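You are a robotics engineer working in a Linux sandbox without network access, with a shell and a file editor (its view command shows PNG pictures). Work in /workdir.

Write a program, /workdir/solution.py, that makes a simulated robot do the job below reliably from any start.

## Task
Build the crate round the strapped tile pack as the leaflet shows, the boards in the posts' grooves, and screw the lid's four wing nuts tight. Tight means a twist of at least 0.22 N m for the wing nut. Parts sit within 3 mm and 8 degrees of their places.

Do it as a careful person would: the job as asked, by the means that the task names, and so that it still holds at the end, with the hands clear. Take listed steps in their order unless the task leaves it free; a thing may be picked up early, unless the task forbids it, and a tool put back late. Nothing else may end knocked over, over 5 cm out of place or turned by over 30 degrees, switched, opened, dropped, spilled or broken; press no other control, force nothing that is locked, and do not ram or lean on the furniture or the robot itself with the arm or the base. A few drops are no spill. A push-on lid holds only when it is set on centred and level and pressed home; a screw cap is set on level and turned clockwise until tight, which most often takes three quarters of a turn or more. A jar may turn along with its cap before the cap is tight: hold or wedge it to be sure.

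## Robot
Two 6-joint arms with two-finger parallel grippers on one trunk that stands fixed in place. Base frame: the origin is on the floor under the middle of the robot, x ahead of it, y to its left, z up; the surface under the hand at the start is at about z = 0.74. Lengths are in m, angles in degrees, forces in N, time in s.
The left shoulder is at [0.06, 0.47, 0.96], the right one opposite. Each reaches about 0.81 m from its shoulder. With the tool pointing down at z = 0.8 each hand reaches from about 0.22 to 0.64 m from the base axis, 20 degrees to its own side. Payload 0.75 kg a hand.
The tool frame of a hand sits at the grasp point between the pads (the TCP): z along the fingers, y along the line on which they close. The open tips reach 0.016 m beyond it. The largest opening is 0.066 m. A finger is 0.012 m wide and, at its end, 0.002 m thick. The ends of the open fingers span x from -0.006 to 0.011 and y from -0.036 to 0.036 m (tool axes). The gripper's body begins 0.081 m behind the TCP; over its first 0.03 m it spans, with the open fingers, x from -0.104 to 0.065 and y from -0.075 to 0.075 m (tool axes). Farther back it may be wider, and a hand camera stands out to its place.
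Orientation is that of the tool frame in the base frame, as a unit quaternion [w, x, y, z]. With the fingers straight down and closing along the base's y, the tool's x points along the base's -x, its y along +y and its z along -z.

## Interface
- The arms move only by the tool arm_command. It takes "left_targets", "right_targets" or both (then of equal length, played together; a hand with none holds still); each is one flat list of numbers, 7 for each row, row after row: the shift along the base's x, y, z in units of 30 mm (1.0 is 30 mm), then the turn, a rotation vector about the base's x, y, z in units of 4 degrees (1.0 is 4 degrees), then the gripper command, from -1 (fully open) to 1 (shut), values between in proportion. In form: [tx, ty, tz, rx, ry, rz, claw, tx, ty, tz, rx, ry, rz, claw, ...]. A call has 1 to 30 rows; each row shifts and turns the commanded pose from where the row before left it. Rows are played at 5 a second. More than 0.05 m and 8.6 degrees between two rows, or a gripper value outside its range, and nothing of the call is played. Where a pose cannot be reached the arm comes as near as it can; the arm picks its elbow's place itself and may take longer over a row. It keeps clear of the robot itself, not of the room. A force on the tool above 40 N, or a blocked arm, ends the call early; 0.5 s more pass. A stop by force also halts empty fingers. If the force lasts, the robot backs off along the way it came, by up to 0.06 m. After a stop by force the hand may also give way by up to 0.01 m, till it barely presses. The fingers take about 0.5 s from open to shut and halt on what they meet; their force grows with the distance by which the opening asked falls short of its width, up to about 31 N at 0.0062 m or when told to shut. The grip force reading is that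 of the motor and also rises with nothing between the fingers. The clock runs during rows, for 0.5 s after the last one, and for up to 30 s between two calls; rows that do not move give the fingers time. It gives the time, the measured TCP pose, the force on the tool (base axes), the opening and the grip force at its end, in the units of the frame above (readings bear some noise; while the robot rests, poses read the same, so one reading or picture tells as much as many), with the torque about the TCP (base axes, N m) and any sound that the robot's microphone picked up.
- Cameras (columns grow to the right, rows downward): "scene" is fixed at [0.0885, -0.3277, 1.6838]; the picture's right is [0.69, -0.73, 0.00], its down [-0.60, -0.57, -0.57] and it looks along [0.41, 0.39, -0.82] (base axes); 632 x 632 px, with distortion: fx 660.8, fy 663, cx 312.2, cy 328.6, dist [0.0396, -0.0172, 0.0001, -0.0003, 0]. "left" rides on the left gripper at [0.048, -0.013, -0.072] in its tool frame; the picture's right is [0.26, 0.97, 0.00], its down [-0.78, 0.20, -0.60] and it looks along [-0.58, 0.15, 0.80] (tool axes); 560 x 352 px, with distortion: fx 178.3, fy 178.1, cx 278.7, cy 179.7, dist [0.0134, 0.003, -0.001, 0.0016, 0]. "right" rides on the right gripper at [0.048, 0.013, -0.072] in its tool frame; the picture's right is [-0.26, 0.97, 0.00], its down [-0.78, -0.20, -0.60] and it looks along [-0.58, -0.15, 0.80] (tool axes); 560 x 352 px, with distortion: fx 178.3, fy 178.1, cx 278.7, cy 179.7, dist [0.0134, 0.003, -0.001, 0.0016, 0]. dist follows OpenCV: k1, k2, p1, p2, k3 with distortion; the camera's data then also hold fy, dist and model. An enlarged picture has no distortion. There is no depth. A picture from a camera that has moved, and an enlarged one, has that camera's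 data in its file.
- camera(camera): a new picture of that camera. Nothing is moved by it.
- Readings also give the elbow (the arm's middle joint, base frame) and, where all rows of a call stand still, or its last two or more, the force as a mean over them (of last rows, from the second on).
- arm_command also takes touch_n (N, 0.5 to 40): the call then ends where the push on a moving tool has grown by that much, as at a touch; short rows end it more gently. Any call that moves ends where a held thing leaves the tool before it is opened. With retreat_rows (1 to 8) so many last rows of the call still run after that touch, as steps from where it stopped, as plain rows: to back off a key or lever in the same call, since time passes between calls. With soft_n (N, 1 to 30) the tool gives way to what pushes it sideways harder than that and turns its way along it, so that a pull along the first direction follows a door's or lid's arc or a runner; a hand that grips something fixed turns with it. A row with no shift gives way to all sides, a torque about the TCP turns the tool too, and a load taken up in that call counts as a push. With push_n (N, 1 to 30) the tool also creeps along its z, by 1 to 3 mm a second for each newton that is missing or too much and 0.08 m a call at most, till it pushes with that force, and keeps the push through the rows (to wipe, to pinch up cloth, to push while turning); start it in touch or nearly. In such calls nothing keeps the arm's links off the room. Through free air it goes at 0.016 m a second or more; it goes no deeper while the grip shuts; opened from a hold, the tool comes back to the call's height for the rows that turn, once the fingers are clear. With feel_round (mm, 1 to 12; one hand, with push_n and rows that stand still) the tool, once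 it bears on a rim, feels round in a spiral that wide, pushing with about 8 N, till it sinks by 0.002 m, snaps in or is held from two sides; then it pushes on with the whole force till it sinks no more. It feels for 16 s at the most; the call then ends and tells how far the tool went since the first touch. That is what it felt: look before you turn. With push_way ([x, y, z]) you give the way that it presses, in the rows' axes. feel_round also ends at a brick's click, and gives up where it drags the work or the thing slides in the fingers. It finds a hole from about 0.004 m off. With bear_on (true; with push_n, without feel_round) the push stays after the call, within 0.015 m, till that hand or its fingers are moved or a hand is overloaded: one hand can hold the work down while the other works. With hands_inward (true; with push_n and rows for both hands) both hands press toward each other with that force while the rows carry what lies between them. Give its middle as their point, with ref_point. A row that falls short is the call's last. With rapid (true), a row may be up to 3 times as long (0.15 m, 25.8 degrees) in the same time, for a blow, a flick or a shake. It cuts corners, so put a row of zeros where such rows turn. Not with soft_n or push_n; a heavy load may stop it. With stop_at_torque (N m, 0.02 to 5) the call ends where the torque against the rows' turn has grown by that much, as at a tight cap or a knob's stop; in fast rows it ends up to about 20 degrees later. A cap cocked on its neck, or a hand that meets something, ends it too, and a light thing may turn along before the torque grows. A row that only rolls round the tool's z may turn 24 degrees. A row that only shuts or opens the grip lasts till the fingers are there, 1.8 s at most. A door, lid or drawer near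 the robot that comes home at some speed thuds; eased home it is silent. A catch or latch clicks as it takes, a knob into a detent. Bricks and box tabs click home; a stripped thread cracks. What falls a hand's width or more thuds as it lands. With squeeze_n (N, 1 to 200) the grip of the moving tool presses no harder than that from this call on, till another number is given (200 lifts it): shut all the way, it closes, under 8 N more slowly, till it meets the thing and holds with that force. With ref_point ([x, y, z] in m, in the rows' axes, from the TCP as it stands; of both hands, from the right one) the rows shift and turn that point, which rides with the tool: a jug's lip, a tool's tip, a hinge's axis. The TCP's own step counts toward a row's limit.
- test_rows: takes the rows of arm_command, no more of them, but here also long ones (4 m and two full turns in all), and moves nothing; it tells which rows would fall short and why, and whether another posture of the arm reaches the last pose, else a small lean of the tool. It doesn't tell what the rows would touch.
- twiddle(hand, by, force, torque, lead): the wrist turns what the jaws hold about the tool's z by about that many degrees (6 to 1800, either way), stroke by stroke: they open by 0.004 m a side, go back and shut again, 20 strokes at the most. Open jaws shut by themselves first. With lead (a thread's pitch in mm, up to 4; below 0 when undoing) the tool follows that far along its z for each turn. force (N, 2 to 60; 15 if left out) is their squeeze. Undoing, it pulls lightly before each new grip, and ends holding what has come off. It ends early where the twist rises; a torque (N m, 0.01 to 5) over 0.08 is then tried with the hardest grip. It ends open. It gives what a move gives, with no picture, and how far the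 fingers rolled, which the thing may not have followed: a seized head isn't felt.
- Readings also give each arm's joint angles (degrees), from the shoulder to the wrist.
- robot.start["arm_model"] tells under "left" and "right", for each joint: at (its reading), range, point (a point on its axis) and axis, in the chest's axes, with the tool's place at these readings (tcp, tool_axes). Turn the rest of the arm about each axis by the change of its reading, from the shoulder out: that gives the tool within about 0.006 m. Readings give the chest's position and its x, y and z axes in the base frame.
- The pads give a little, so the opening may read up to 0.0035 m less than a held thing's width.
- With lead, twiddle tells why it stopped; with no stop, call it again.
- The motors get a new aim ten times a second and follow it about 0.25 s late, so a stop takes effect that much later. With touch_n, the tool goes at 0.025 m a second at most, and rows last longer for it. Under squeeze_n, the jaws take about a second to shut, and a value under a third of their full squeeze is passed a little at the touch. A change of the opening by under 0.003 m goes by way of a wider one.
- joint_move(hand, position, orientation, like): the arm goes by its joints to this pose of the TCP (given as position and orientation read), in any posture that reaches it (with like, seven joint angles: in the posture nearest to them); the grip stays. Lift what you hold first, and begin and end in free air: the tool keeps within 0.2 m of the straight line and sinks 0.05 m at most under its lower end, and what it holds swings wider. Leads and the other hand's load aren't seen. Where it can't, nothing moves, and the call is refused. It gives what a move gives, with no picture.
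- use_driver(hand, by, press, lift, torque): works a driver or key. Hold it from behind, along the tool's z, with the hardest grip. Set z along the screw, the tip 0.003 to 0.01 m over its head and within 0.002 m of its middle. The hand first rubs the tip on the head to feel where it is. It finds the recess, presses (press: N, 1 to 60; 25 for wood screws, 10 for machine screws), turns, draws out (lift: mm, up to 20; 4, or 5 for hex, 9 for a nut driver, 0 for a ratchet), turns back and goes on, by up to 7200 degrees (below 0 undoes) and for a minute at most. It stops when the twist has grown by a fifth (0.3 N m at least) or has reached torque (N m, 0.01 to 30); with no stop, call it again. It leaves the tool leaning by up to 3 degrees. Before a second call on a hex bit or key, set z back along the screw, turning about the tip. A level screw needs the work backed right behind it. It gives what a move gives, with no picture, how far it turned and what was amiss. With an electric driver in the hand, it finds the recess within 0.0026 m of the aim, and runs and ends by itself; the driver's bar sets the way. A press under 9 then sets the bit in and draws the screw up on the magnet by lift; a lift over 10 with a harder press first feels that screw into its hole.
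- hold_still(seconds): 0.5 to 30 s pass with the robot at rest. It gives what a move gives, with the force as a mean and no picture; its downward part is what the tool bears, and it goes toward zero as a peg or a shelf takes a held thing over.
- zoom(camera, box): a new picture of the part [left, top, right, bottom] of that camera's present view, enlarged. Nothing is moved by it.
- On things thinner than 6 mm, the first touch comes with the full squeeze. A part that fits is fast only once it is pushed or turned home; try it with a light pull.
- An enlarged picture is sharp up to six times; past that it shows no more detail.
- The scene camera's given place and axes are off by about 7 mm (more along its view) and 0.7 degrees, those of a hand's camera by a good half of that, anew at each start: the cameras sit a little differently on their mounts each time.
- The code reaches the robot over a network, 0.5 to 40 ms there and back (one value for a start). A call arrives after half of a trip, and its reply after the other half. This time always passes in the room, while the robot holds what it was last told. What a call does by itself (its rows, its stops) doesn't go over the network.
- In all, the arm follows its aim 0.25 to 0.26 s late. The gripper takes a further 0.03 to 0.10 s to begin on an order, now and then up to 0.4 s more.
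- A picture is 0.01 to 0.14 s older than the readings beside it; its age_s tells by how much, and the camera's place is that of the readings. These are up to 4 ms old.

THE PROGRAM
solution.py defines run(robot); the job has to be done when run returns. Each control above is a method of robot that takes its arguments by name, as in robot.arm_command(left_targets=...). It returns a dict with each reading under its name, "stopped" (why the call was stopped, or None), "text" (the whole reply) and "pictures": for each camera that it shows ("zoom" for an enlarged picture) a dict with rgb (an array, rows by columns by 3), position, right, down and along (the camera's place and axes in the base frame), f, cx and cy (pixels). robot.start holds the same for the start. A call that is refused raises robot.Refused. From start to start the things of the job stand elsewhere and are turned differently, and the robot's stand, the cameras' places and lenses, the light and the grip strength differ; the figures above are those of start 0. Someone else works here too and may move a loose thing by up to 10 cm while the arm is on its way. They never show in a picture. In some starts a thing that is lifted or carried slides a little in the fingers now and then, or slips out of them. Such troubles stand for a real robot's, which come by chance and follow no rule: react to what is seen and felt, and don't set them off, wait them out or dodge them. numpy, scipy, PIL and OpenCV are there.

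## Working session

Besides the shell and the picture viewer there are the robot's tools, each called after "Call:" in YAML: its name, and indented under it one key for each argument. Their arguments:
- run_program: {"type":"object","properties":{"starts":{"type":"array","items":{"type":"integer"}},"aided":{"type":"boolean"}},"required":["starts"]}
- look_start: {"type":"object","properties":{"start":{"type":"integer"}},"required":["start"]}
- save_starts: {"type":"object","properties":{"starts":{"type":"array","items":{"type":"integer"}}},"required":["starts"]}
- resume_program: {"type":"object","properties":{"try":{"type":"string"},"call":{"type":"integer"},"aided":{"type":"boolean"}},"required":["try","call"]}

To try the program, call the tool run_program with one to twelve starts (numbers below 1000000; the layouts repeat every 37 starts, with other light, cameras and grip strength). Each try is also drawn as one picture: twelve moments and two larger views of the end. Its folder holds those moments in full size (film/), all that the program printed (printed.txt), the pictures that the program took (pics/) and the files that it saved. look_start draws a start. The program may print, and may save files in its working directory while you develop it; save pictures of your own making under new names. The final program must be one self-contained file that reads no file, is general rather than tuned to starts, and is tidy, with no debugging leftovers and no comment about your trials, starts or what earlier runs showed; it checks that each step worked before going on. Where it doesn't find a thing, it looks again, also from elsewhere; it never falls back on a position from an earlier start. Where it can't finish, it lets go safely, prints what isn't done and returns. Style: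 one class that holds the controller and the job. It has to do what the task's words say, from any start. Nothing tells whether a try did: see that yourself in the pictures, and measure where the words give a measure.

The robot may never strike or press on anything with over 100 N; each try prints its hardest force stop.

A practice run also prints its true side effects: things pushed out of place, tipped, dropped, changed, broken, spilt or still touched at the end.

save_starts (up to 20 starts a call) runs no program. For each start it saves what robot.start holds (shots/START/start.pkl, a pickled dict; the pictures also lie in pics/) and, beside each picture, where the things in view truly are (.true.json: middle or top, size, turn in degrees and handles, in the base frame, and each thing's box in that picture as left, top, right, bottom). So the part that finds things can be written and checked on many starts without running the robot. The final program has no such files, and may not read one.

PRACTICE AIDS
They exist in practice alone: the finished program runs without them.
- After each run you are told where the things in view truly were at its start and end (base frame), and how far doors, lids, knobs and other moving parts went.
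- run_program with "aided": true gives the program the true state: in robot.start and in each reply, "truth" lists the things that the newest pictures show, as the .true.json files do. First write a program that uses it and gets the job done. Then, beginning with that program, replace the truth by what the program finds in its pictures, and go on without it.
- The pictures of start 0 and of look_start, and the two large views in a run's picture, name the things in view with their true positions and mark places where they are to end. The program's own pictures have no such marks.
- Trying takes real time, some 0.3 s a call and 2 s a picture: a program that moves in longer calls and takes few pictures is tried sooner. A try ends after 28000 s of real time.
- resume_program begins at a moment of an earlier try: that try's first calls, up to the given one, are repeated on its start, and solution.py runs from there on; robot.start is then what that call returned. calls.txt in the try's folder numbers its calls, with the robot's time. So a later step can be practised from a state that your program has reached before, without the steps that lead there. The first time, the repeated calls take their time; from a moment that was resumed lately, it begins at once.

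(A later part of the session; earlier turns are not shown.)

```bash
cd /workdir; wc -l src/*.py; cat src/h_job.py
```

```text
   172 src/a_geometry.py
   167 src/b_shapes.py
   355 src/c_vision.py
   227 src/d_room.py
   290 src/e_control.py
   214 src/f_look.py
   487 src/g_handle.py
   311 src/h_job.py
  2223 total

    # ------------------------------------------------------------ the wing nuts

    def start_nut(self, put):
        """Turns the held nut, which is pressed on its rod, into the thread and lets it go."""
        arm, part = put.arm, put.arm.held
        self.roll(arm, STROKE_END - arm.read[5], 12 * DEG)
        self.count_seated(part, put)
        part.seat = pose(put.S[:3, 3], turn_z(yaw_of(inverse(self.base.T) @ self.tool(arm) @ arm.grip)))
        self.slack = Record(part=part, put=put, strokes=0, idle=[0.07], tight=False)
        self.let_go(arm, arm.hold.opening)

    def over_nut(self, nut, lead=0.0, latest=30 * DEG):
        """The upright tool pose that has the fingertips beside the wings, clear of the lid, and turned past them by the lead.

        Of the two such poses it is the one with the wrist less than half a turn before the latest angle.
        """
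        S = self.base.T @ nut.part.seat
        T = pointing(S[:3, 3] + 0.0235 * UP, yaw_of(S) - lead, 0)
        return T if latest - np.pi <= joints_for(nut.put.arm.stand, T)[5] < latest else T @ pose(R=turn_z(np.pi))

    def set_spanner(self, nut, lead, latest, shift=0.0):
        """Turns the open jaws back and closes them half way, so that they stand beside the nut's wings like a spanner.

        Returns the wrist's angle at which they will meet the wings.
        """
        arm = nut.put.arm
        for _ in range(3):
            goal = self.over_nut(nut, lead, latest) @ pose([shift, 0, 0])
            q = joints_for(arm.stand, goal)
            self.set_gap(arm, nut.put.hold.opening)
            if not arm.aim_known:
                self.renew_aim(arm)
            self.roll(arm, q[5] - self.joints(arm)[5], 22 * DEG)
            self.come_over(arm, goal, tolerance=1.5 * MM, tries=4)
            self.ease(arm, goal)
            self.set_gap(arm, SPANNER)
            if arm.gap < SPANNER + 4 * MM:
                return q[5] - lead + WING_LAG
            nut.part.seat = nut.part.seat @ pose(R=turn_z(60 * DEG))
        raise RuntimeError("the jaws do not get beside the nut's wings")

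    def note_wings(self, nut, contact):
        """Keeps track of the wings, which the spanner has pushed ahead since the wrist's angle of contact."""
        nut.part.seat = nut.part.seat @ pose(R=turn_z(min(0, contact - self.joints(nut.put.arm)[5])))

    def pull_tight(self, nut):
        """Turns a nut on in small steps; returns whether the twist has got well over what is asked.

        A twist that stays a little lower counts too, since the whole crate then turns on the table.
        """
        arm, twists = nut.put.arm, np.zeros(1)
        contact = self.set_spanner(nut, 32 * DEG, 70 * DEG, -PAD[0])
        while twists[-2:].mean() < TWIST and (twists > 0.17).sum() < 16 and len(twists) < (45 if twists.max() > 0.1 else 25):
            self.roll(arm, 2 * DEG)
            self.trace("stroke", arm, nut.put, None)
            twists = np.append(twists, arm.twist - np.median(nut.idle))
        self.note_wings(nut, contact)
        self.trace("pull", twists)
        nut.part.twist = max(twists[-2:].mean(), np.median(twists[-7:]))
        return twists[-2:].mean() >= TWIST or np.median(twists[-7:]) > TWIST - 0.07

    def inspect(self, nut):
        """Lifts the open jaws off a nut and measures it and the crate anew; returns whether the nut is down on the lid."""
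        arm = nut.put.arm
        self.set_gap(arm, nut.put.hold.opening)
        self.slide(arm, raised(self.tool(arm), 0.035 + (self.over_nut(nut) - self.tool(arm))[2, 3]), 0.008)
        return self.sits(nut.put, nut.part, NUT_SPREAD)

    def run_down(self, nut):
        """Turns a nut stroke by stroke, slowly toward the end, and pulls it tight where the twist rises.

        A stroke that forces the jaws apart or aside may have pushed the crate, which is then looked at again.
        """
        arm, pulls = nut.put.arm, 0
        for _ in range(max(14 - nut.strokes, 6)):
            contact = self.set_spanner(nut, 9 * DEG, 30 * DEG)
            nut.strokes += 1
            step, torque = (16 * DEG, 0.2) if nut.strokes <= QUICK_STROKES else (3.7 * DEG, 0.14)
            stopped = self.roll(arm, STROKE_END - arm.read[5], step, stop_at_torque=torque)
            self.trace("stroke", arm, nut.put, stopped)
            self.note_wings(nut, contact)
            rough = arm.gap > SPANNER + 1.2 * MM or np.hypot(*(self.tool(arm) - self.over_nut(nut))[:2, 3]) > 4 * MM
            if not stopped and arm.twist < np.median(nut.idle) + 0.15:
                nut.idle.append(arm.twist)
            elif self.pull_tight(nut):
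                return
            else:
                rough, pulls = True, pulls + 1
            if pulls == 2:
                break
            if rough or nut.strokes == QUICK_STROKES + 3:
                self.inspect(nut)
        raise RuntimeError("the nut does not get tight")

    def tighten(self, nut):
        """Tightens a nut that has been started on its rod, and checks that it is down on the lid."""
        put, arm = nut.put, nut.put.arm
        if nut.strokes or apart(self.tool(arm), self.over_nut(nut))[0] > 0.025:
            arm.claw = claw_for(put.hold.opening)
            self.attend(put, *(raised(self.over_nut(nut), height) for height in (0.035, 0)))
            if self.measure(put, nut.part, NUT_SPREAD)[0].score < 0.12 and nut.strokes > 18:
                self.slack = None
                self.lose(nut.part, "the nut is not on its rod")
        if not nut.tight:
            self.run_down(nut)
            nut.tight = True
        nut.tight = self.inspect(nut) or nut.strokes > QUICK_STROKES
        if not nut.tight:
            raise RuntimeError("the nut is not down on the lid")
        nut.part.place, self.slack = put.seat, None

    # ------------------------------------------------------------ sliding the base into reach

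    def ways_to_station(self):
        """Paths along the table that end with all rods of the base in reach from straight above, the best first."""
        start = np.array([*self.base.T[:2, 3], yaw_of(self.base.T)])
        steps = np.stack(np.meshgrid(np.arange(-36, 7), np.arange(-26, 27), np.arange(-20, 21), indexing="ij"), axis=-1)
        places, first = (start + steps * [0.01, 0.01, 5 * DEG]).reshape(-1, 3), np.flatnonzero(~steps.any(-1))[0]
        small = [part for part in self.loose if part.kind in ("post", "nut")]
        room = room_map(without(self.things(self.base), *small), 0)
        rim = np.array([point for point in footprint(BASE) if (np.abs(point) > BASE.high[:2] - MM).any()])
        rooms = np.concatenate([looked_up(room, spread_on_table(some, rim)).min(1) for some in np.array_split(places, 20)])
        overhang = self.front - spread_on_table(places, BASE.corners)[..., 0].min(1)
        allowed = (rooms > min(0.006, rooms[first] - MM)) & (overhang < max(0.022, overhang[first] + MM))
        tolls = np.where(allowed, 0.03 + 1e-5 / (rooms + MM) ** 2, np.inf)
        costs, before = cheapest_paths(tolls.reshape(steps.shape[:3]), first)
        shoulders = np.array([arm.stand[:2, 3] for arm in self.arms])
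        rods = np.linalg.norm(spread_on_table(places, BASE.rods)[:, :, None] - shoulders, axis=3).min(2).max(1)
        middle = np.linalg.norm(places[:, None, :2] - shoulders, axis=2).max(1)
        costs += np.maximum(rods - 0.5, 0) ** 2 * 500 + np.maximum(rods - 0.535, 0) ** 2 * 4000
        costs += np.maximum(middle - 0.56, 0) * 15 + 0.04 / (rooms + 0.01)
        costs += np.maximum(overhang, 0) * 20 + np.abs(places[:, 2] - start[2]) * 0.5 + np.where(rods < 0.564, 0, np.inf)
        costs[first] -= 1.5
        ways = []
        for last in np.argsort(costs)[:300]:
            cells = [last]
            while before[cells[0]] >= 0:
                cells.insert(0, before[cells[0]])
            swept = spread_on_table(places[cells[1:]], rim)
            hits = [part for part in small if np.linalg.norm(swept - part.T[:2, 3], axis=2).min(initial=1) < 0.036]
            ways.append(Record(cost=costs[last] + 0.5 * len(hits), path=[on_table(*place) for place in places[cells]], hits=hits))
        return easiest_first(ways)

    def pinches_for(self, path):
        """For each arm a hold on a rod of the base, and the joint angles with which it follows the path; or None.

        Where the tools cannot turn as far as the base does, the rods turn between the fingers.
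        """
        heights, own_heights = height_map(self.things(), ROOMY), height_map([self.base], ROOMY)
        holds = [way for arm in self.arms for way in easiest_first(
            Record(arm=arm, hold=hold, cost=self.take_effort(arm, hold, path[0], heights)) for hold in ROD_HOLDS)]
        for lag in (0, 0.5, 1):
            ways = {arm.hand: [] for arm in self.arms}
            for way in holds:
                rod, stand = pose([*way.hold.corner, 0]), way.arm.stand
                poses = [T @ rod @ pose(R=turn_z(lag * yaw_of(inverse(T) @ path[0]))) @ inverse(rod) @ way.hold.G for T in path]
                way.joints = [joints_for(stand, T) for T in poses]
                if (all(map(within_reach, way.joints)) and self.reach(way.arm, raised(poses[-1], 0.04)) is not None
                        and all(rise_to_clear(own_heights, apply(path[0] @ inverse(T), arm_points(stand, q, way.hold.opening))) < 0
                                for T, q in zip(path[::-3], way.joints[::-3]))):
                    way.balls = [arm_balls(stand, q) for q in way.joints[:1] + way.joints[::-3]]
                    ways[way.arm.hand].append(way)
            for left, right in sorted(itertools.product(*ways.values()), key=lambda pair: pair[0].cost + pair[1].cost):
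                if left.hold.corner != right.hold.corner and all(room_between(a, b) > 0.02 for a, b in zip(left.balls, right.balls)):
                    return left, right
        return None

    def slide_base(self, path, pinches):
        """Takes the base by two of its rods and slides it along the path."""
        for k, way in enumerate(pinches):
            self.hover(way.arm, self.base, way.hold, other_yields=k == 0)
        for way in pinches:
            self.grasp(way.arm, self.base, way.hold)
        self.follow(*((way.arm, way.joints[1:]) for way in pinches), learn=0)
        self.base.T = path[-1]
        for way in pinches:
            self.set_gap(way.arm, way.hold.opening)
        for way in pinches:
            self.slide(way.arm, raised(self.tool(way.arm), 0.04), 0.008)
        for way in pinches:
            self.refit(way.arm, self.base)

    def bring_base(self):
        """Slides the base to where the hands can work on all of it, and first stands aside what it would hit or hem in."""
        for way in self.ways_to_station()[::10]:
            pinches = len(way.path) > 1 and self.pinches_for(way.path)
            if pinches is not None:
                break
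        else:
            raise RuntimeError("there is no way to bring the base into reach")
        self.trace("station", way, pinches)
        crate = Record(shape=CRATE, T=way.path[-1])
        taken = [crate, *(Record(shape=BASE, T=T) for T in way.path)]
        later = [part for part in without(self.loose, *way.hits) if part.kind not in ("pack", "post")]
        parts = way.hits + [part for part in later if self.tightness(part, [crate, *self.fixtures]) > self.tightness(part, self.fixtures)]
        while parts:
            self.make_room(parts, taken)
            parts = without(parts, self.relay(self.easiest_relay(self.takeable(parts), taken=taken)))
        if pinches:
            self.slide_base(way.path, pinches)

    # ------------------------------------------------------------ the job

    def free_seats(self, seats):
        return without(seats, *(part.place for part in self.seated))

    def within_grasp(self, parts, puts):
        """A plan to take one of the parts straight to a seat; first stands one elsewhere if that makes it much easier."""
        for _ in range(3):
            options = self.takeable(parts)
            plan = self.direct_plan(options, puts)
            detour = self.easiest_relay(options, puts, limit=plan.take.cost + plan.put.cost - 0.5 if plan else np.inf)
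            if plan and not detour:
                return plan
            leaning = [Record(arm=puts[0].arm, hold=hold, cost=hold.cost) for hold in HOLDS[parts[0].kind] if hold.tilt in (30, 60)]
            parts = [self.relay(detour or self.easiest_relay(options, leaning) or self.cleared_relay(options, puts))]
        raise RuntimeError("the %s is out of reach" % parts[0].kind)

    def fill_seat(self, seats):
        """Puts one part into one of the seats."""
        if not self.slack:
            seats = [seat for seat in seats if seat.kind == seats[0].kind]
            parts = [part for part in self.loose if part.kind == seats[0].kind]
            self.make_room(parts)
            puts = self.ways_to_seat(seats)
            if not puts:
                raise RuntimeError("no %s can be brought to its place" % seats[0].kind)
            plan = self.within_grasp(parts, puts)
            self.trace("plan", plan)
            self.pick(plan.take.arm, plan.part, plan.take.hold)
            self.approach(plan.put)
            goal = self.enter(plan.put)
            if plan.part.kind != "nut":
                return self.let_down(plan.put, goal)
            self.start_nut(plan.put)
        return self.tighten(self.slack)

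    def prepare(self):
        self.scan_for_base()
        self.learn_arms()

    def put_away(self, arm):
        """Stands the held part on a free spot."""
        self.rise(arm)
        hold = Record(**{**vars(arm.hold), "G": raised(standing_hold(arm), 0.008)})
        plan = self.relay_plan(arm.held, [Record(arm=arm, hold=hold, cost=0)], self.things())
        if plan is None:
            raise RuntimeError("there is no room to put the %s down" % arm.held.kind)
        self.set_down(arm, plan.T)

    def recover(self):
        """Empties the hands, looks for what is lost and stands up what has fallen over.

        Fingers that carry no part open before anything moves.
        """
        for arm in self.arms:
            if arm.claw == 1 and not arm.held:
                self.set_gap(arm, arm.gap + 0.02)
        if self.lost is self.base:
            self.find_crate()
        for arm in self.arms:
            if arm.held:
                self.put_away(arm)
        if self.lost:
            self.search()
        for part in [part for part in self.loose if part.kind != standing(part.kind)]:
            self.put_away(self.take_upright(part))

    def persist(self, step):
        """Takes a step. Where it goes wrong, recovers and takes it anew."""
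        for _ in range(5):
            try:
                self.recover()
                return step()
            except (RuntimeError, ValueError, IndexError, cv2.error, self.robot.Refused) as error:
                self.trace("trouble", error)
                print("A step is broken off, because %s." % error)
                trouble = error
        raise RuntimeError(trouble)

    def abandon(self, arm):
        """Lowers a part that could not be put away onto whatever lies under it, and lets it go."""
        points = arm_points(arm.stand, self.joints(arm), arm.gap, self.load_points(arm))
        self.slide(arm, raised(self.tool(arm), rise_to_clear(height_map(self.things(), TIGHT), points)), 0.006)
        self.let_go(arm, arm.hold.opening)
        self.rise(arm)

    def build(self):
        """Does the whole job, or else stops safely and tells what is not done."""
        try:
            for step in (self.prepare, self.survey, self.find_front, self.bring_base):
                self.persist(step)
            for _, seats in STEPS:
                while self.free_seats(seats):
                    self.persist(lambda: self.fill_seat(self.free_seats(seats)))
            twists = ", ".join("%.2f" % part.twist for part in self.seated if part.kind == "nut")
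            print("The crate is built. The wing nuts took twists of %s N m." % twists)
        except RuntimeError as error:
            print("Not done: %s, because %s." % (", ".join(name for name, seats in STEPS if self.free_seats(seats)), error))
        try:
            self.stand_clear()
        except RuntimeError as error:
            print("The hands are not parked, because %s." % error)
            for arm in self.arms:
                if arm.held:
                    self.abandon(arm)


def run(robot):
    CrateBuilder(robot).build()
```

```bash
cd /workdir; cat src/g_handle.py
```

```text
    # ------------------------------------------------------------ choosing how to hold a part

    def effort(self, arm, hold, T, above, gap, heights, fall=0.0):
        """How awkward it is to have a part in that hold at T and so far above, and how far short of T the hand has to stop."""
        q = self.reach(arm, T @ hold.G)
        top = None if q is None else self.reach(arm, raised(T @ hold.G, above))
        if top is None or np.abs(top - q).max() > 50 * DEG:
            return np.inf, 0.0
        short = max(0.0, rise_to_clear(heights, arm_points(arm.stand, q, gap)))
        stretch = stretch_cost(min(q[2], top[2]))
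        if hold.heavy:
            stretch += max(0.0, 70 * DEG - joints_for(arm.stand, raised(T @ hold.G, 0.13))[2]) / (8 * DEG)
        return np.inf if short > fall else hold.cost + short / 0.02 + stretch + (q[3] / (70 * DEG)) ** 2, short

    def take_effort(self, arm, hold, T, heights):
        return self.effort(arm, hold, T, 0.045, hold.opening, heights)[0]

    def ways_to_take(self, part, heights, cramped=False):
        """The arms and holds in which a part can be taken up, the easiest first; those like one that failed come late."""
        def shunned(arm, hold):
            return 3 * sum(way.part is part and way.arm is arm and apart(way.hold.G, hold.G)[1] < 25 * DEG for way in self.mishaps)

        holds, alone = HOLDS[part.kind], height_map([part, *self.fixtures], ROOMY)
        if cramped or all(self.take_effort(arm, hold, part.T, alone) > 4 for arm, hold in itertools.product(self.arms, holds)):
            holds = holds + [aslant(hold, side * angle) for hold in holds for side in (-1, 1) for angle in (4, 8, 13, 19, 26)]
        return easiest_first(Record(arm=arm, hold=hold, cost=self.take_effort(arm, hold, part.T, heights) + shunned(arm, hold))
                             for arm, hold in itertools.product(self.arms, holds))

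    def takeable(self, parts):
        """Those of the parts that can be taken up, each with its ways; with less room to spare only if there are none else."""
        for margins, cramped in SQUEEZES:
            heights = height_map(self.things(), margins)
            options = [(part, ways) for part in parts for ways in [self.ways_to_take(part, heights, cramped)] if ways]
            if options:
                break
        return sorted(options, key=lambda option: option[1][0].cost)

    def tightness(self, part, things):
        """How cramped the fingers are at a part among the things: 0 where they have room, 3 where they cannot get at it."""
        return next((k for k, (margins, cramped) in enumerate(SQUEEZES)
                     if self.ways_to_take(part, height_map([part, *things], margins), cramped)), len(SQUEEZES))

    def ways_to_seat(self, seats):
        """The arms and holds in which a part can be brought into one of the seats, the easiest first."""
        heights, ways = height_map(self.things(), TIGHT), []
        for seat, arm in itertools.product(seats, self.arms):
            for S, hold in itertools.product(seat.poses, HOLDS[seat.kind]):
                T = self.base.T @ S
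                if seat.kind != "nut" or (hold.tilt == 0 and hold.width > 0.03 and joints_for(arm.stand, T @ hold.G)[5] < -115 * DEG):
                    cost, short = self.effort(arm, hold, T, seat.mouth - S[2, 3] + seat.hover, hold.width + RELEASE, heights, seat.fall)
                    ways.append(Record(arm=arm, hold=hold, seat=seat, S=S, cost=cost, short=short))
        return easiest_first(ways)

    def direct_plan(self, options, puts):
        """A takeable part and a way to seat it that go well together, or None. Parts near the crate are taken first."""
        plans = []
        for part, takes in options:
            distance = min(np.linalg.norm((part.T - self.base.T)[:2, 3]), 0.25)
            plans += [Record(part=part, take=take, put=put, cost=take.cost + put.cost + 10 * distance)
                      for take in takes for put in puts if take.arm is put.arm and (take.hold.square or take.hold) is put.hold]
        return next(iter(easiest_first(plans)), None)

    def roomy_spots(self, part, things, points):
        """Poses at the points that keep a part clear of the things, with costs that prefer roomy and near ones."""
        places = np.array([(x, y, yaw * DEG) for x, y in points for yaw in range(0, 360, 30)]).reshape(-1, 3)
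        rooms = looked_up(room_map(things, self.front), spread_on_table(places, footprint(part.shape))).min(1)
        return [(on_table(*place), 0.04 / room + 2 * np.linalg.norm(place[:2] - self.base.T[:2, 3]))
                for place, room in zip(places, rooms) if room > 0.012]

    def free_spots(self, part, things):
        """Poses in which a part could stand, and their costs: on the table, on top of the crate, or on an empty rack."""
        spots = self.roomy_spots(part, things, itertools.product(np.arange(self.front, 0.64, 0.025), np.arange(-0.45, 0.5, 0.025)))
        if any(other.kind == "lid" for other in self.seated):
            spots += [(self.base.T @ S, 2.0) for S in LID_SPOTS]
        elif part.kind in TAKING_OVER and self.seated:
            spots += [(self.base.T @ S, 6.0) for S in PACK_SPOTS]
        elif part.kind == "lid":
            racks = [thing for thing in things if thing.shape is RACK]
            middles = [(a.T + b.T)[:2, 3] / 2 for a, b in itertools.combinations(racks, 2) if apart(a.T, b.T)[0] < 0.05]
            spots += [(raised(T, RACK.high[2]), cost + 6) for T, cost in self.roomy_spots(part, without(things, *racks), middles)]
        return map(np.array, zip(*spots))

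    def relay_plan(self, part, takes, things, puts=(), limit=np.inf, margins=AMPLE):
        """One of the ways to take a part, and a spot among the things from which one of the puts can be made; or None."""
        heights, best, (spots, costs) = height_map(things, margins), Record(cost=limit), self.free_spots(part, things)
        puts = easiest_first({(put.arm.hand, id(put.hold)): put for put in puts[::-1]}.values())[:16]
        sides = [(ways, least_costs(ways, spots)) for ways in (puts, takes) if ways]
        bounds = costs + sum(least.min(1) for _, least in sides)
        for k in itertools.takewhile(lambda k: bounds[k] < best.cost, np.argsort(bounds)):
            cost = bounds[k]
            for ways, least in sides:
                rest, cost, take = cost - least[k].min(), np.inf, None
                for i in itertools.takewhile(lambda i: rest + least[k, i] < min(cost, best.cost), np.argsort(least[k])):
                    way = ways[i]
                    total = rest + way.cost + self.take_effort(way.arm, way.hold.square or way.hold, spots[k], heights)
                    cost, take = (total, way) if total < cost else (cost, take)
            if cost < best.cost:
                best = Record(cost=cost, part=part, take=take, T=spots[k])
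        return best if best.cost < limit else None

    def easiest_relay(self, options, puts=(), taken=(), ignored=(), limit=np.inf):
        """A plan to stand one of the takeable parts elsewhere, off the taken spots but maybe on ignored parts; or None."""
        plans = (self.relay_plan(part, takes, [*self.things(part, *ignored), *taken], puts, limit, margins)
                 for margins in (AMPLE, ROOMY)[:1 + (limit == np.inf)] for part, takes in options)
        return next(filter(None, plans), None)

    # ------------------------------------------------------------ taking up and setting down

    def refit(self, arm, part):
        """Corrects the pose of a standing thing from the hand's picture; forgets a loose part that is no longer there."""
        kind, others = KINDS[part.kind], self.things(part)
        view = self.snap(arm, apply(part.T, part.shape.corners), 0.015, 3)
        fit = closest_fit(view, kind, round_about(part.T, 5 * MM), others, (5, 2.5, 1.2, 0.6))
        self.trace("refit", view, part, fit, others)
        least = kind.least * (0.4 if fit.weakest > 0.08 else 0.8)
        if fit.score < least or fit.count < 40 or apart(fit.T, part.T)[1] > 30 * DEG:
            self.lose(part, "the %s is not where it was" % part.kind)
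        part.T = levelled(fit.T @ pose(UP * part.shape.high[2]), fit.T[2, 3] - TABLE)

    def lose(self, part, why):
        self.loose, self.seated, self.lost = without(self.loose, part), without(self.seated, part), part
        raise RuntimeError(why)

    def hover(self, arm, part, hold, **options):
        arm.claw = claw_for(hold.opening)
        self.travel(arm, raised(part.T @ hold.G, clearing(part, hold) + 0.014), **options)

    def grasp(self, arm, part, hold):
        """Comes down on a part and closes the fingers on it; returns its pose in the tool's axes."""
        depth = clearing(part, hold)
        for _ in range(3):
            self.refit(arm, part)
            miss = apply(inverse(raised(part.T @ hold.G, depth)) @ self.tool(arm), PAD) - PAD
            if np.linalg.norm(miss) < 3 * MM:
                break
            self.come_over(arm, raised(part.T @ hold.G, depth), [PAD], 1.2 * MM)
        flat = max(0.0, apply(hold.G, PAD)[2] - part.shape.high[2] + MM)
        self.slide(arm, raised(part.T @ hold.G, -flat), 0.006)
        self.trace("grasp", apply(inverse(part.T @ hold.G) @ self.tool(arm), PAD) - PAD)
        grip = inverse(self.tool(arm)) @ part.T
        if hold.square:
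            self.set_gap(arm, 0, squeeze_n=200 if hold.heavy else 6)
            self.trace("shut", arm.gap)
            self.slide(arm, raised(self.tool(arm), 0.022), 0.004)
        self.set_gap(arm, 0, squeeze_n=200)
        self.trace("shut", arm.gap)
        if not gripping(arm, hold):
            self.set_gap(arm, hold.opening)
            self.lose(part, "the fingers did not close on the %s" % part.kind)
        return centred(grip, hold.square or hold)

    def pick(self, arm, part, hold):
        """Takes a loose part up."""
        self.mishaps.append(Record(part=part, arm=arm, hold=hold))
        self.hover(arm, part, hold)
        arm.grip = self.grasp(arm, part, hold)
        self.mishaps.pop()
        arm.held, arm.hold = part, hold.square or hold
        self.slide(arm, raised(self.tool(arm), 0.03), 0.006)
        self.check_grip(arm)
        self.insist_on_grip(arm)

    def load(self, arm):
        """The held part as a thing to be fitted: it may have slid between the pads, but stays square to them."""
        part, T = arm.held, self.tool(arm) @ centred(arm.grip, arm.hold)
        if not gripping(arm, arm.hold):
            arm.held, part.T = None, T
            self.lose(part, "the %s has slipped out of the fingers" % part.kind)
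        across = np.abs(arm.hold.G[:3, 1])
        return Record(shape=part.shape, T=T, spread=np.r_[(2 - 1.7 * across) * MM, (0.15 + 2 * across) * DEG])

    def check_grip(self, arm):
        """Makes sure that the hand still has its part and finds how far that has sunk or swung; returns the picture."""
        thing, pads = self.load(arm), self.tool(arm) @ pose(PAD)
        view = self.snap(arm, apply(thing.T, thing.shape.corners), 0.015, 3)
        starts = [raised(pads @ pose(R=turn_y(swing * DEG)) @ inverse(pads) @ thing.T, -sink * MM)
                  for sink in (0, 6, 12, 18) for swing in (0, -7, 7, -14, 14)]
        fit = best_fit([view], thing.shape, starts, thing.spread, (4, 2, 1, 0.5))
        self.trace("grip", view, arm, fit)
        if fit.score > 0.3 and fit.count > 60:
            arm.grip = inverse(self.tool(arm)) @ fit.T
        return view

    @staticmethod
    def insist_on_grip(arm):
        """Gives up a grip in which the part has swung far, been pushed up or sunk to the fingertips."""
        meant, held_at = apply(arm.hold.G, PAD)[2], apply(inverse(arm.grip), PAD)[2]
        highest = (meant + arm.held.shape.high[2]) / 2 + 4 * MM
        if apart(arm.grip, inverse(arm.hold.G))[1] > 12 * DEG or not meant / 2 < held_at < highest:
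            raise RuntimeError("the %s has slid in the fingers" % arm.held.kind)

    def set_down(self, arm, T):
        """Stands the held part at the pose T."""
        part = arm.held
        self.travel(arm, raised(T @ inverse(arm.grip), 0.03))
        self.check_grip(arm)
        goal = T @ standing_hold(arm)
        self.come_over(arm, raised(goal, 0.007), apply(arm.grip, FEET.get(part.kind, np.zeros((1, 3)))), 1.5 * MM)
        self.slide(arm, raised(goal, -0.002), 0.003)
        part.T = levelled(self.tool(arm) @ arm.grip, T[2, 3] - TABLE)
        self.let_go(arm, arm.hold.opening)
        self.slide(arm, raised(self.tool(arm), clearing(part, arm.hold) + 0.008), 0.008)
        self.refit(arm, part)

    def let_go(self, arm, gap):
        self.set_gap(arm, gap)
        arm.held = None

    def relay(self, plan):
        """Stands a part elsewhere, and returns it."""
        if plan is None:
            raise RuntimeError("there is no way to bring the next part into reach")
        self.trace("relay", plan)
        self.pick(plan.take.arm, plan.part, plan.take.hold)
        self.set_down(plan.take.arm, plan.T)
        return plan.part

    def stand_aside(self, parts, taken):
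        while parts:
            parts = without(parts, self.relay(self.easiest_relay(self.takeable(parts), taken=taken)))

    def make_room(self, parts, taken=()):
        """Stands other parts aside until the fingers can get at one of the given ones."""
        for (margins, cramped), count, part in itertools.product(SQUEEZES, range(5), parts):
            near = sorted(without(self.loose, part), key=lambda other: apart(other.T, part.T)[0])[:count]
            if self.ways_to_take(part, height_map(self.things(*near), margins), cramped):
                self.stand_aside(near, [*taken, Record(shape=CRATE, T=part.T)])
                return

    def cleared_relay(self, options, puts):
        """A plan to stand a part where nuts have lain, which are first stood aside; or None."""
        nuts = without([part for part in self.loose if part.kind == "nut"], *(part for part, _ in options))
        plan = self.easiest_relay(options, puts, ignored=nuts)
        if plan:
            spot = Record(shape=plan.part.shape, T=plan.T)
            self.stand_aside([nut for nut in nuts if looked_up(room_map([spot], 0), nut.T[:3, 3]) < 0.04], [spot])
        return plan

    # ------------------------------------------------------------ parts that have fallen over

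    def meeting_plan(self, giver):
        """A pose of the lying board that a hand holds, the board's upright axes, and a hold for the other hand."""
        own, plans = inverse(giver.grip), []
        holds = [hold for hold in TAKING_OVER[standing(giver.held.kind)] if hold.G[0, 3] * own[0, 3] < 0]
        for upright, hold, lean, yaw in itertools.product(BOARD_UPRIGHT, holds, (30, 45, 60), range(0, 360, 20)):
            T = pose(MEETING_PLACE, turn_z(yaw * DEG) @ rotation([lean * DEG, 0, 0])) @ inverse(upright)
            tools = ((giver, T @ own), (giver.other, T @ upright @ hold.G))
            joints = [self.reach(arm, G @ pose([0, 0, -back])) for arm, G in tools for back in (0, 0.09)]
< truncated lines 250-253 >
...ld, cost=cost if room > 0.012 else np.inf))
        if not easiest_first(plans):
            raise RuntimeError("the hands cannot meet at the %s" % giver.held.kind)
        return easiest_first(plans)[0]

    def hand_over(self, giver):
        """Passes a board that is held by its long edges to the other hand, which takes its faces; returns its upright axes."""
        part, taker, plan = giver.held, giver.other, self.meeting_plan(giver)
        G, taker.claw = plan.upright @ plan.hold.G, claw_for(plan.hold.opening)
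        self.park(taker)
        self.travel(giver, plan.T @ inverse(giver.grip))
        self.check_grip(giver)
        T = self.tool(giver) @ giver.grip
        self.travel(taker, T @ G @ pose([0, 0, -0.09]), other_yields=False)
        view = self.snap(taker, apply(T, part.shape.corners), 0.015, 3)
        starts = [start for shift in (0, -5, 5) for start in round_about(raised(T, shift * MM), 5 * MM)]
        fit = best_fit([view], part.shape, starts, spread_of(4, 4, 2, 2), (5, 2.5, 1.2, 0.6))
        self.trace("meet", view, T, fit)
        T = fit.T if fit.score > 0.3 else T
        self.come_over(taker, T @ G @ pose([0, 0, -0.04]), [PAD], 2 * MM)
        self.slide(taker, T @ G, 0.006)
        self.set_gap(taker, 0)
        self.trace("shut", taker.gap)
        taken = gripping(taker, plan.hold)
        if taken:
            taker.held, taker.grip, taker.hold = part, inverse(self.tool(taker)) @ T, Record(**{**vars(plan.hold), "G": G})
        leaving = giver if taken else taker
        self.let_go(leaving, 0.066)
        self.slide(leaving, self.tool(leaving) @ pose([0, 0, -0.09]), 0.008)
        if not taken:
            raise RuntimeError("the %s hand did not get the %s" % (taker.hand, part.kind))
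        return plan.upright

    def take_upright(self, part):
        """Takes up a part that has fallen over, so that a hand holds it as it would a standing one; returns that arm."""
        self.make_room([part])
        take = next((ways[0] for _, ways in self.takeable([part])), None)
        if take is None:
            raise RuntimeError("the %s is out of reach" % part.kind)
        self.pick(take.arm, part, take.hold)
        if "board" in part.kind:
            arm, upright = take.arm.other, self.hand_over(take.arm)
        else:
            arm, upright = take.arm, min(POST_UPRIGHT, key=lambda U: (take.arm.grip @ U)[2, 2])
        part.kind = standing(part.kind)
        part.shape, arm.grip = KINDS[part.kind].shape, arm.grip @ upright
        arm.hold = Record(**{**vars(arm.hold), "G": inverse(upright) @ arm.hold.G})
        self.check_grip(arm)
        return arm

    # ------------------------------------------------------------ bringing a part into its seat

    def watching_pose(self, put, goals):
        """Where the free hand's camera sees a seat from the side, between its open fingers, clear of the other arm at its goals."""
        arm, heights, lid = put.arm.other, height_map(self.things(), WIDE), put.seat.kind == "lid"
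        target, busy = apply(self.base.T, [*put.S[:2, 3], put.seat.mouth - 0.02 * lid]), swept_balls(put.arm, goals)
        points = apply(inverse(put.hold.G), KINDS[put.seat.kind].shape.corners * [0.7, 0.7, 0.1])
        places = []
        for distance, rise, swing in itertools.product((0.27, 0.33, 0.4)[lid:], (20, 28, 38, 48), range(55, 150, 15)):
            way = turn_z(swing * DEG * arm.side)[:, 0] * np.cos(rise * DEG) + UP * np.sin(rise * DEG)
            eye = target + distance * way
            goal = self.viewpoint(arm, eye, target, off_axis=26 * DEG, aside=7 * DEG * arm.side)
            q = self.reach(arm, goal)
            if (q is not None and q[2] > BENT and room_between(arm_balls(arm.stand, q), busy) > 0.04
                    and rise_to_clear(heights, arm_points(arm.stand, q, 0.066)) < -0.01):
                hidden = blocked(points, apply(inverse(goals[0]), eye), gripper_shape(round(put.hold.width / MM)).solids, 0).mean()
                endways = abs(way @ goals[0][:3, 0]) * (2.5 if "board" in put.seat.kind else 1)
                places.append(Record(goal=goal, cost=3 * hidden + endways + 5 * distance + abs(rise - 26) / 20 + abs(swing - 100) / 90))
        if not places:
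            raise RuntimeError("the %s arm finds no place to watch from" % arm.hand)
        return easiest_first(places)[0].goal

    def attend(self, put, high, low):
        """Takes the working arm to the high pose over a seat, and the other one to where it watches the way down to the low one."""
        self.rise(put.arm)
        turns = range(8 if put.seat.kind == "nut" else 1)
        watcher, goal = put.arm.other, self.watching_pose(put, [high] + [low @ pose(R=turn_z(k * np.pi / 4)) for k in turns])
        watcher.claw = -1.0
        self.travel(watcher, goal)
        self.travel(put.arm, high)
        if self.parked(watcher):
            self.travel(watcher, goal, other_yields=False)

    @staticmethod
    def crate_shape(parts):
        """The base with the given seated parts on it."""
        return joined([Record(shape=BASE, T=pose()), *(Record(shape=part.shape, T=part.seat) for part in parts)])

    def neighbours(self, kind, S):
        """The seated parts whose play matters for a seat: the two posts beside a board, or the lid under a nut."""
        return [part for part in self.seated
                if part.kind == "lid" or ("board" in kind and part.kind == "post" and np.hypot(*(part.seat - S)[:2, 3]) < 0.08)]

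    def measure(self, put, part, spread=None):
        """Fits the crate and a part to both hands' pictures. The part is held, or else within the spread of its seat.

        Returns the part's fit and the pose of its seat; that of a board is taken from the grooves of the posts.
        """
        arm, S, near, start = put.arm, put.S, without(self.neighbours(part.kind, put.S), part), levelled(self.base.T)
        views = [self.check_grip(arm) if arm.held else self.snap(arm, apply(start @ S, part.shape.corners), 0.015, 3)]
        thing = self.load(arm) if arm.held else Record(shape=part.shape, T=start @ part.seat, spread=spread)
        opening = apply(start @ raised(S, put.seat.mouth - S[2, 3]), part.shape.corners * [1, 1, 0])
        whole, own = apply(start, BASE.corners), np.vstack([apply(thing.T, part.shape.corners), opening])
        views += [self.snap(arm.other, whole, 0.01, 6, CAMERA_DOUBT), self.snap(arm.other, own, 0.012, 6, CAMERA_DOUBT)]
        if part.kind == "lid":
            tips = sorted(apply(start, BASE.rods[:, [0, 1, 3]]), key=lambda tip: np.linalg.norm(tip - views[1].camera[:3, 3]))
            views += [self.snap(arm.other, [tip], 0.03, 6, CAMERA_DOUBT) for tip in tips[:2]]
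        else:
            views.append(self.snap(arm, whole, 0.0, 3))
        nut = part.kind == "nut"
        frame = [] if nut else [other for other in without(self.seated, *near, part) if other.kind == "post"]
        rest, others = without(self.seated, part, *near, *frame), self.fixtures + without(self.loose, part)
        rough = best_fit(views, joined(built_on(pose(), near)) if nut else self.crate_shape(frame + near), round_about(start, 4 * MM)[::2],
                         spread_of(4, 1 + nut, 0.3, 2), (5, 2.5, 1), [thing, *others, *built_on(start, rest)], 0.44)
        if nut:
            anchor = Record(shape=rod_end_shape(*S[:2, 3] / MM), T=rough.T, spread=spread_of(0.8, 0.25, 0.02, 0.02))
        else:
            anchor = Record(shape=self.crate_shape(frame), T=levelled(rough.T @ pose(UP * put.seat.mouth)), spread=spread_of(3, 1, 0.3, 2))
        thing.T = thing.T if arm.held else anchor.T @ part.seat
        things = [anchor, thing, *built_on(anchor.T, near)]
        base, fit, *sides = fit_together(views, things, others + built_on(anchor.T, rest))
        self.trace("measure", [base, fit, *sides], things, others + built_on(anchor.T, rest), views, arm)
        if sides[0].score < 0.65 * near[0].score if nut else max(rough.score, base.score) < 0.25:
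            self.lose(self.base, "the crate is not where it was")
        self.base.T, goal = levelled(base.T @ pose(UP * put.seat.mouth)), base.T @ S
        if len(sides) == 2:
            along = goal[:3, 0]
            first, second = sorted(sides, key=lambda side: side.T[:3, 3] @ along)
            ends = [apply(inverse(goal) @ side.T, np.r_[0.011 * np.round(side.T[:3, :2].T @ along * way), 0.104])
                    for side, way in ((first, 1), (second, -1))]
            x, y, _ = ends[1] - ends[0]
            goal = goal @ pose(np.mean(ends, axis=0) * [1, 1, 0], turn_z(np.arctan2(y, x)))
        return fit, goal

    def jiggle(self, arm, T, radius, twist, descent=0.0):
        """Presses the held part down to the pose T while it circles and twists a little, to find its way in."""
        shares = np.arange(1, 41) / 40
        circling = [T @ pose(radius * min(0.3 + share, 1) * turn_z(10 * np.pi * share)[:, 0] + UP * descent * max(1 - 1.25 * share, 0),
                             turn_z(twist * np.sin(7 * np.pi * share))) for share in shares]
        self.follow((arm, [joints_for(arm.stand, P @ inverse(arm.grip)) for P in [*circling, T]]), learn=0)

    def approach(self, put):
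        """Brings the held part high over its seat, where the other hand watches it."""
        T = self.base.T @ put.S @ inverse(put.arm.grip)
        self.attend(put, raised(T, put.seat.mouth - put.S[2, 3] + put.seat.hover), raised(T, put.short))

    def errors_at_mouth(self, put, lean):
        """How far the held part's feet are from the mouth of its seat, and the pose of the seat, shifted lengthwise by the lean."""
        fit, goal = self.measure(put, put.arm.held)
        put.arm.grip, feet, goal = inverse(self.tool(put.arm)) @ fit.T, FEET[put.seat.kind], goal @ pose([lean, 0, 0])
        errors = apply(inverse(raised(goal, put.seat.mouth - put.S[2, 3])) @ fit.T, feet) - feet
        self.trace("align", errors)
        sunk = errors[:, 2] < -put.seat.bite
        return Record(aside=np.hypot(*errors.T[:2]).max(), low=errors[:, 2].min(), high=errors[:, 2].max(),
                      sunk_end=np.sign(feet[sunk, 0].sum()) * (len(feet) == 2),
                      inside=sunk.all() and np.abs(errors[:, :2]).max() < 3.5 * MM), goal

    def enter(self, put):
        """Lines the held part up with its seat and lets it down until it is guided; returns the pose of the seat.

        Where only one end of a part has gone in, the next try is aimed a little toward that end.
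        """
        arm, entry, presses, target, lean = put.arm, put.seat.mouth - put.S[2, 3], 0, None, 0.0
        for attempt in range(18):
            errors, goal = self.errors_at_mouth(put, lean)
            if errors.inside:
                return goal
            if errors.low < MM:
                self.slide(arm, raised(self.tool(arm), 0.008 - errors.low), 0.004)
                lean = np.clip(lean + 0.6 * MM * errors.sunk_end, -1.8 * MM, 1.8 * MM)
            self.insist_on_grip(arm)
            if not (MM < errors.low and errors.high < 8 * MM and errors.aside < put.seat.play * (1 + attempt / 8)):
                seen = raised(goal, entry + 0.005) @ inverse(arm.grip)
                target = between(target, seen, 0.6) if attempt > 1 and target is not None and errors.aside < 3 * MM else seen
                self.come_over(arm, target, apply(arm.grip, FEET[put.seat.kind]), 0.55 * put.seat.play, 7)
                continue
            if presses:
                self.jiggle(arm, raised(goal, entry - 0.006), (1.2 + 0.3 * presses) * MM, (0.4 + 0.2 * presses) * DEG, 0.008)
            else:
                self.slide(arm, raised(goal, entry - 0.006) @ inverse(arm.grip), 0.003)
            presses, target = presses + 1, None
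        raise RuntimeError("the %s does not go in" % put.seat.kind)

    def let_down(self, put, goal):
        """Lowers the held part, which is guided already, as far as the hand can follow it, lets go and checks that it sits."""
        arm, part, entry = put.arm, put.arm.held, put.seat.mouth - put.S[2, 3]
        hand = arm_points(arm.stand, joints_for(arm.stand, goal @ inverse(arm.grip)), arm.hold.width + RELEASE)
        short = np.clip(rise_to_clear(height_map(self.things(), TIGHT), hand), 0, entry - 0.012) if put.seat.fall else 0
        end, out = raised(goal, short - 1.5 * MM), raised(goal, entry + 0.01) @ inverse(arm.grip)
        height = (self.tool(arm) @ arm.grip - end)[2, 3]
        for stop in np.linspace(height, 0, int(height / 0.04) + 2)[1:]:
            left = self.slide(arm, raised(end, stop) @ inverse(arm.grip), 0.006, 0.5 * (stop > 0))
            for radius in (1.0, 1.5, 2.0):
                self.trace("down", (self.tool(arm) @ arm.grip - raised(end, stop))[:3, 3])
                if left < (8 if stop else 4.5) * MM:
                    break
                self.jiggle(arm, raised(end, stop - MM), radius * MM, (3 if part.kind == "post" else 1) * DEG, left + 4 * MM)
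                left = (self.tool(arm) @ arm.grip - end)[2, 3] - stop
            if left > 8 * MM and put.seat.fall and short + stop + left < entry - 0.025:
                break
            if left > 8 * MM:
                self.slide(arm, out, 0.006)
                raise RuntimeError("the %s sticks on its way down" % part.kind)
        released, part.T = self.tool(arm), goal
        self.let_go(arm, arm.hold.width + RELEASE)
        self.slide(arm, raised(released, max(entry * ("board" in part.kind), clearing(part, arm.hold) + 0.008)), 0.008)
        self.count_seated(part, put)
        if not self.sits(put, part, spread_of(1, 2, 1, 1)):
            self.take_back(arm, part, released, out)
        part.place = put.seat

    def take_back(self, arm, part, released, out):
        """Takes a part that does not sit out of the crate again, if it is still where it was let go."""
        why = "the %s does not sit in its place" % part.kind
        self.slide(arm, released, 0.004)
        self.set_gap(arm, 0)
        if not gripping(arm, arm.hold):
            self.set_gap(arm, arm.hold.width + RELEASE)
            self.lose(part, why)
        arm.held, self.loose, self.seated = part, [*self.loose, part], without(self.seated, part)
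        self.slide(arm, out, 0.006)
        raise RuntimeError(why)

    def sits(self, put, part, spread):
        """Whether the pictures show a part that has been let go in its seat, and not beside it or caught above it."""
        fit, goal = self.measure(put, part, spread)
        self.trace("seated", fit, goal)
        top, part.score = part.shape.high * UP, fit.score
        x, y, z = apply(inverse(goal) @ fit.T, top) - top
        return fit.score > 0.2 and np.hypot(x * ("board" not in part.kind), y) < 7 * MM and z < (4.5 if part.kind in ("post", "nut") else 8) * MM

    def count_seated(self, part, put):
        part.seat, part.place = put.S, None
        self.loose = without(self.loose, part)
        self.seated.append(part)
```

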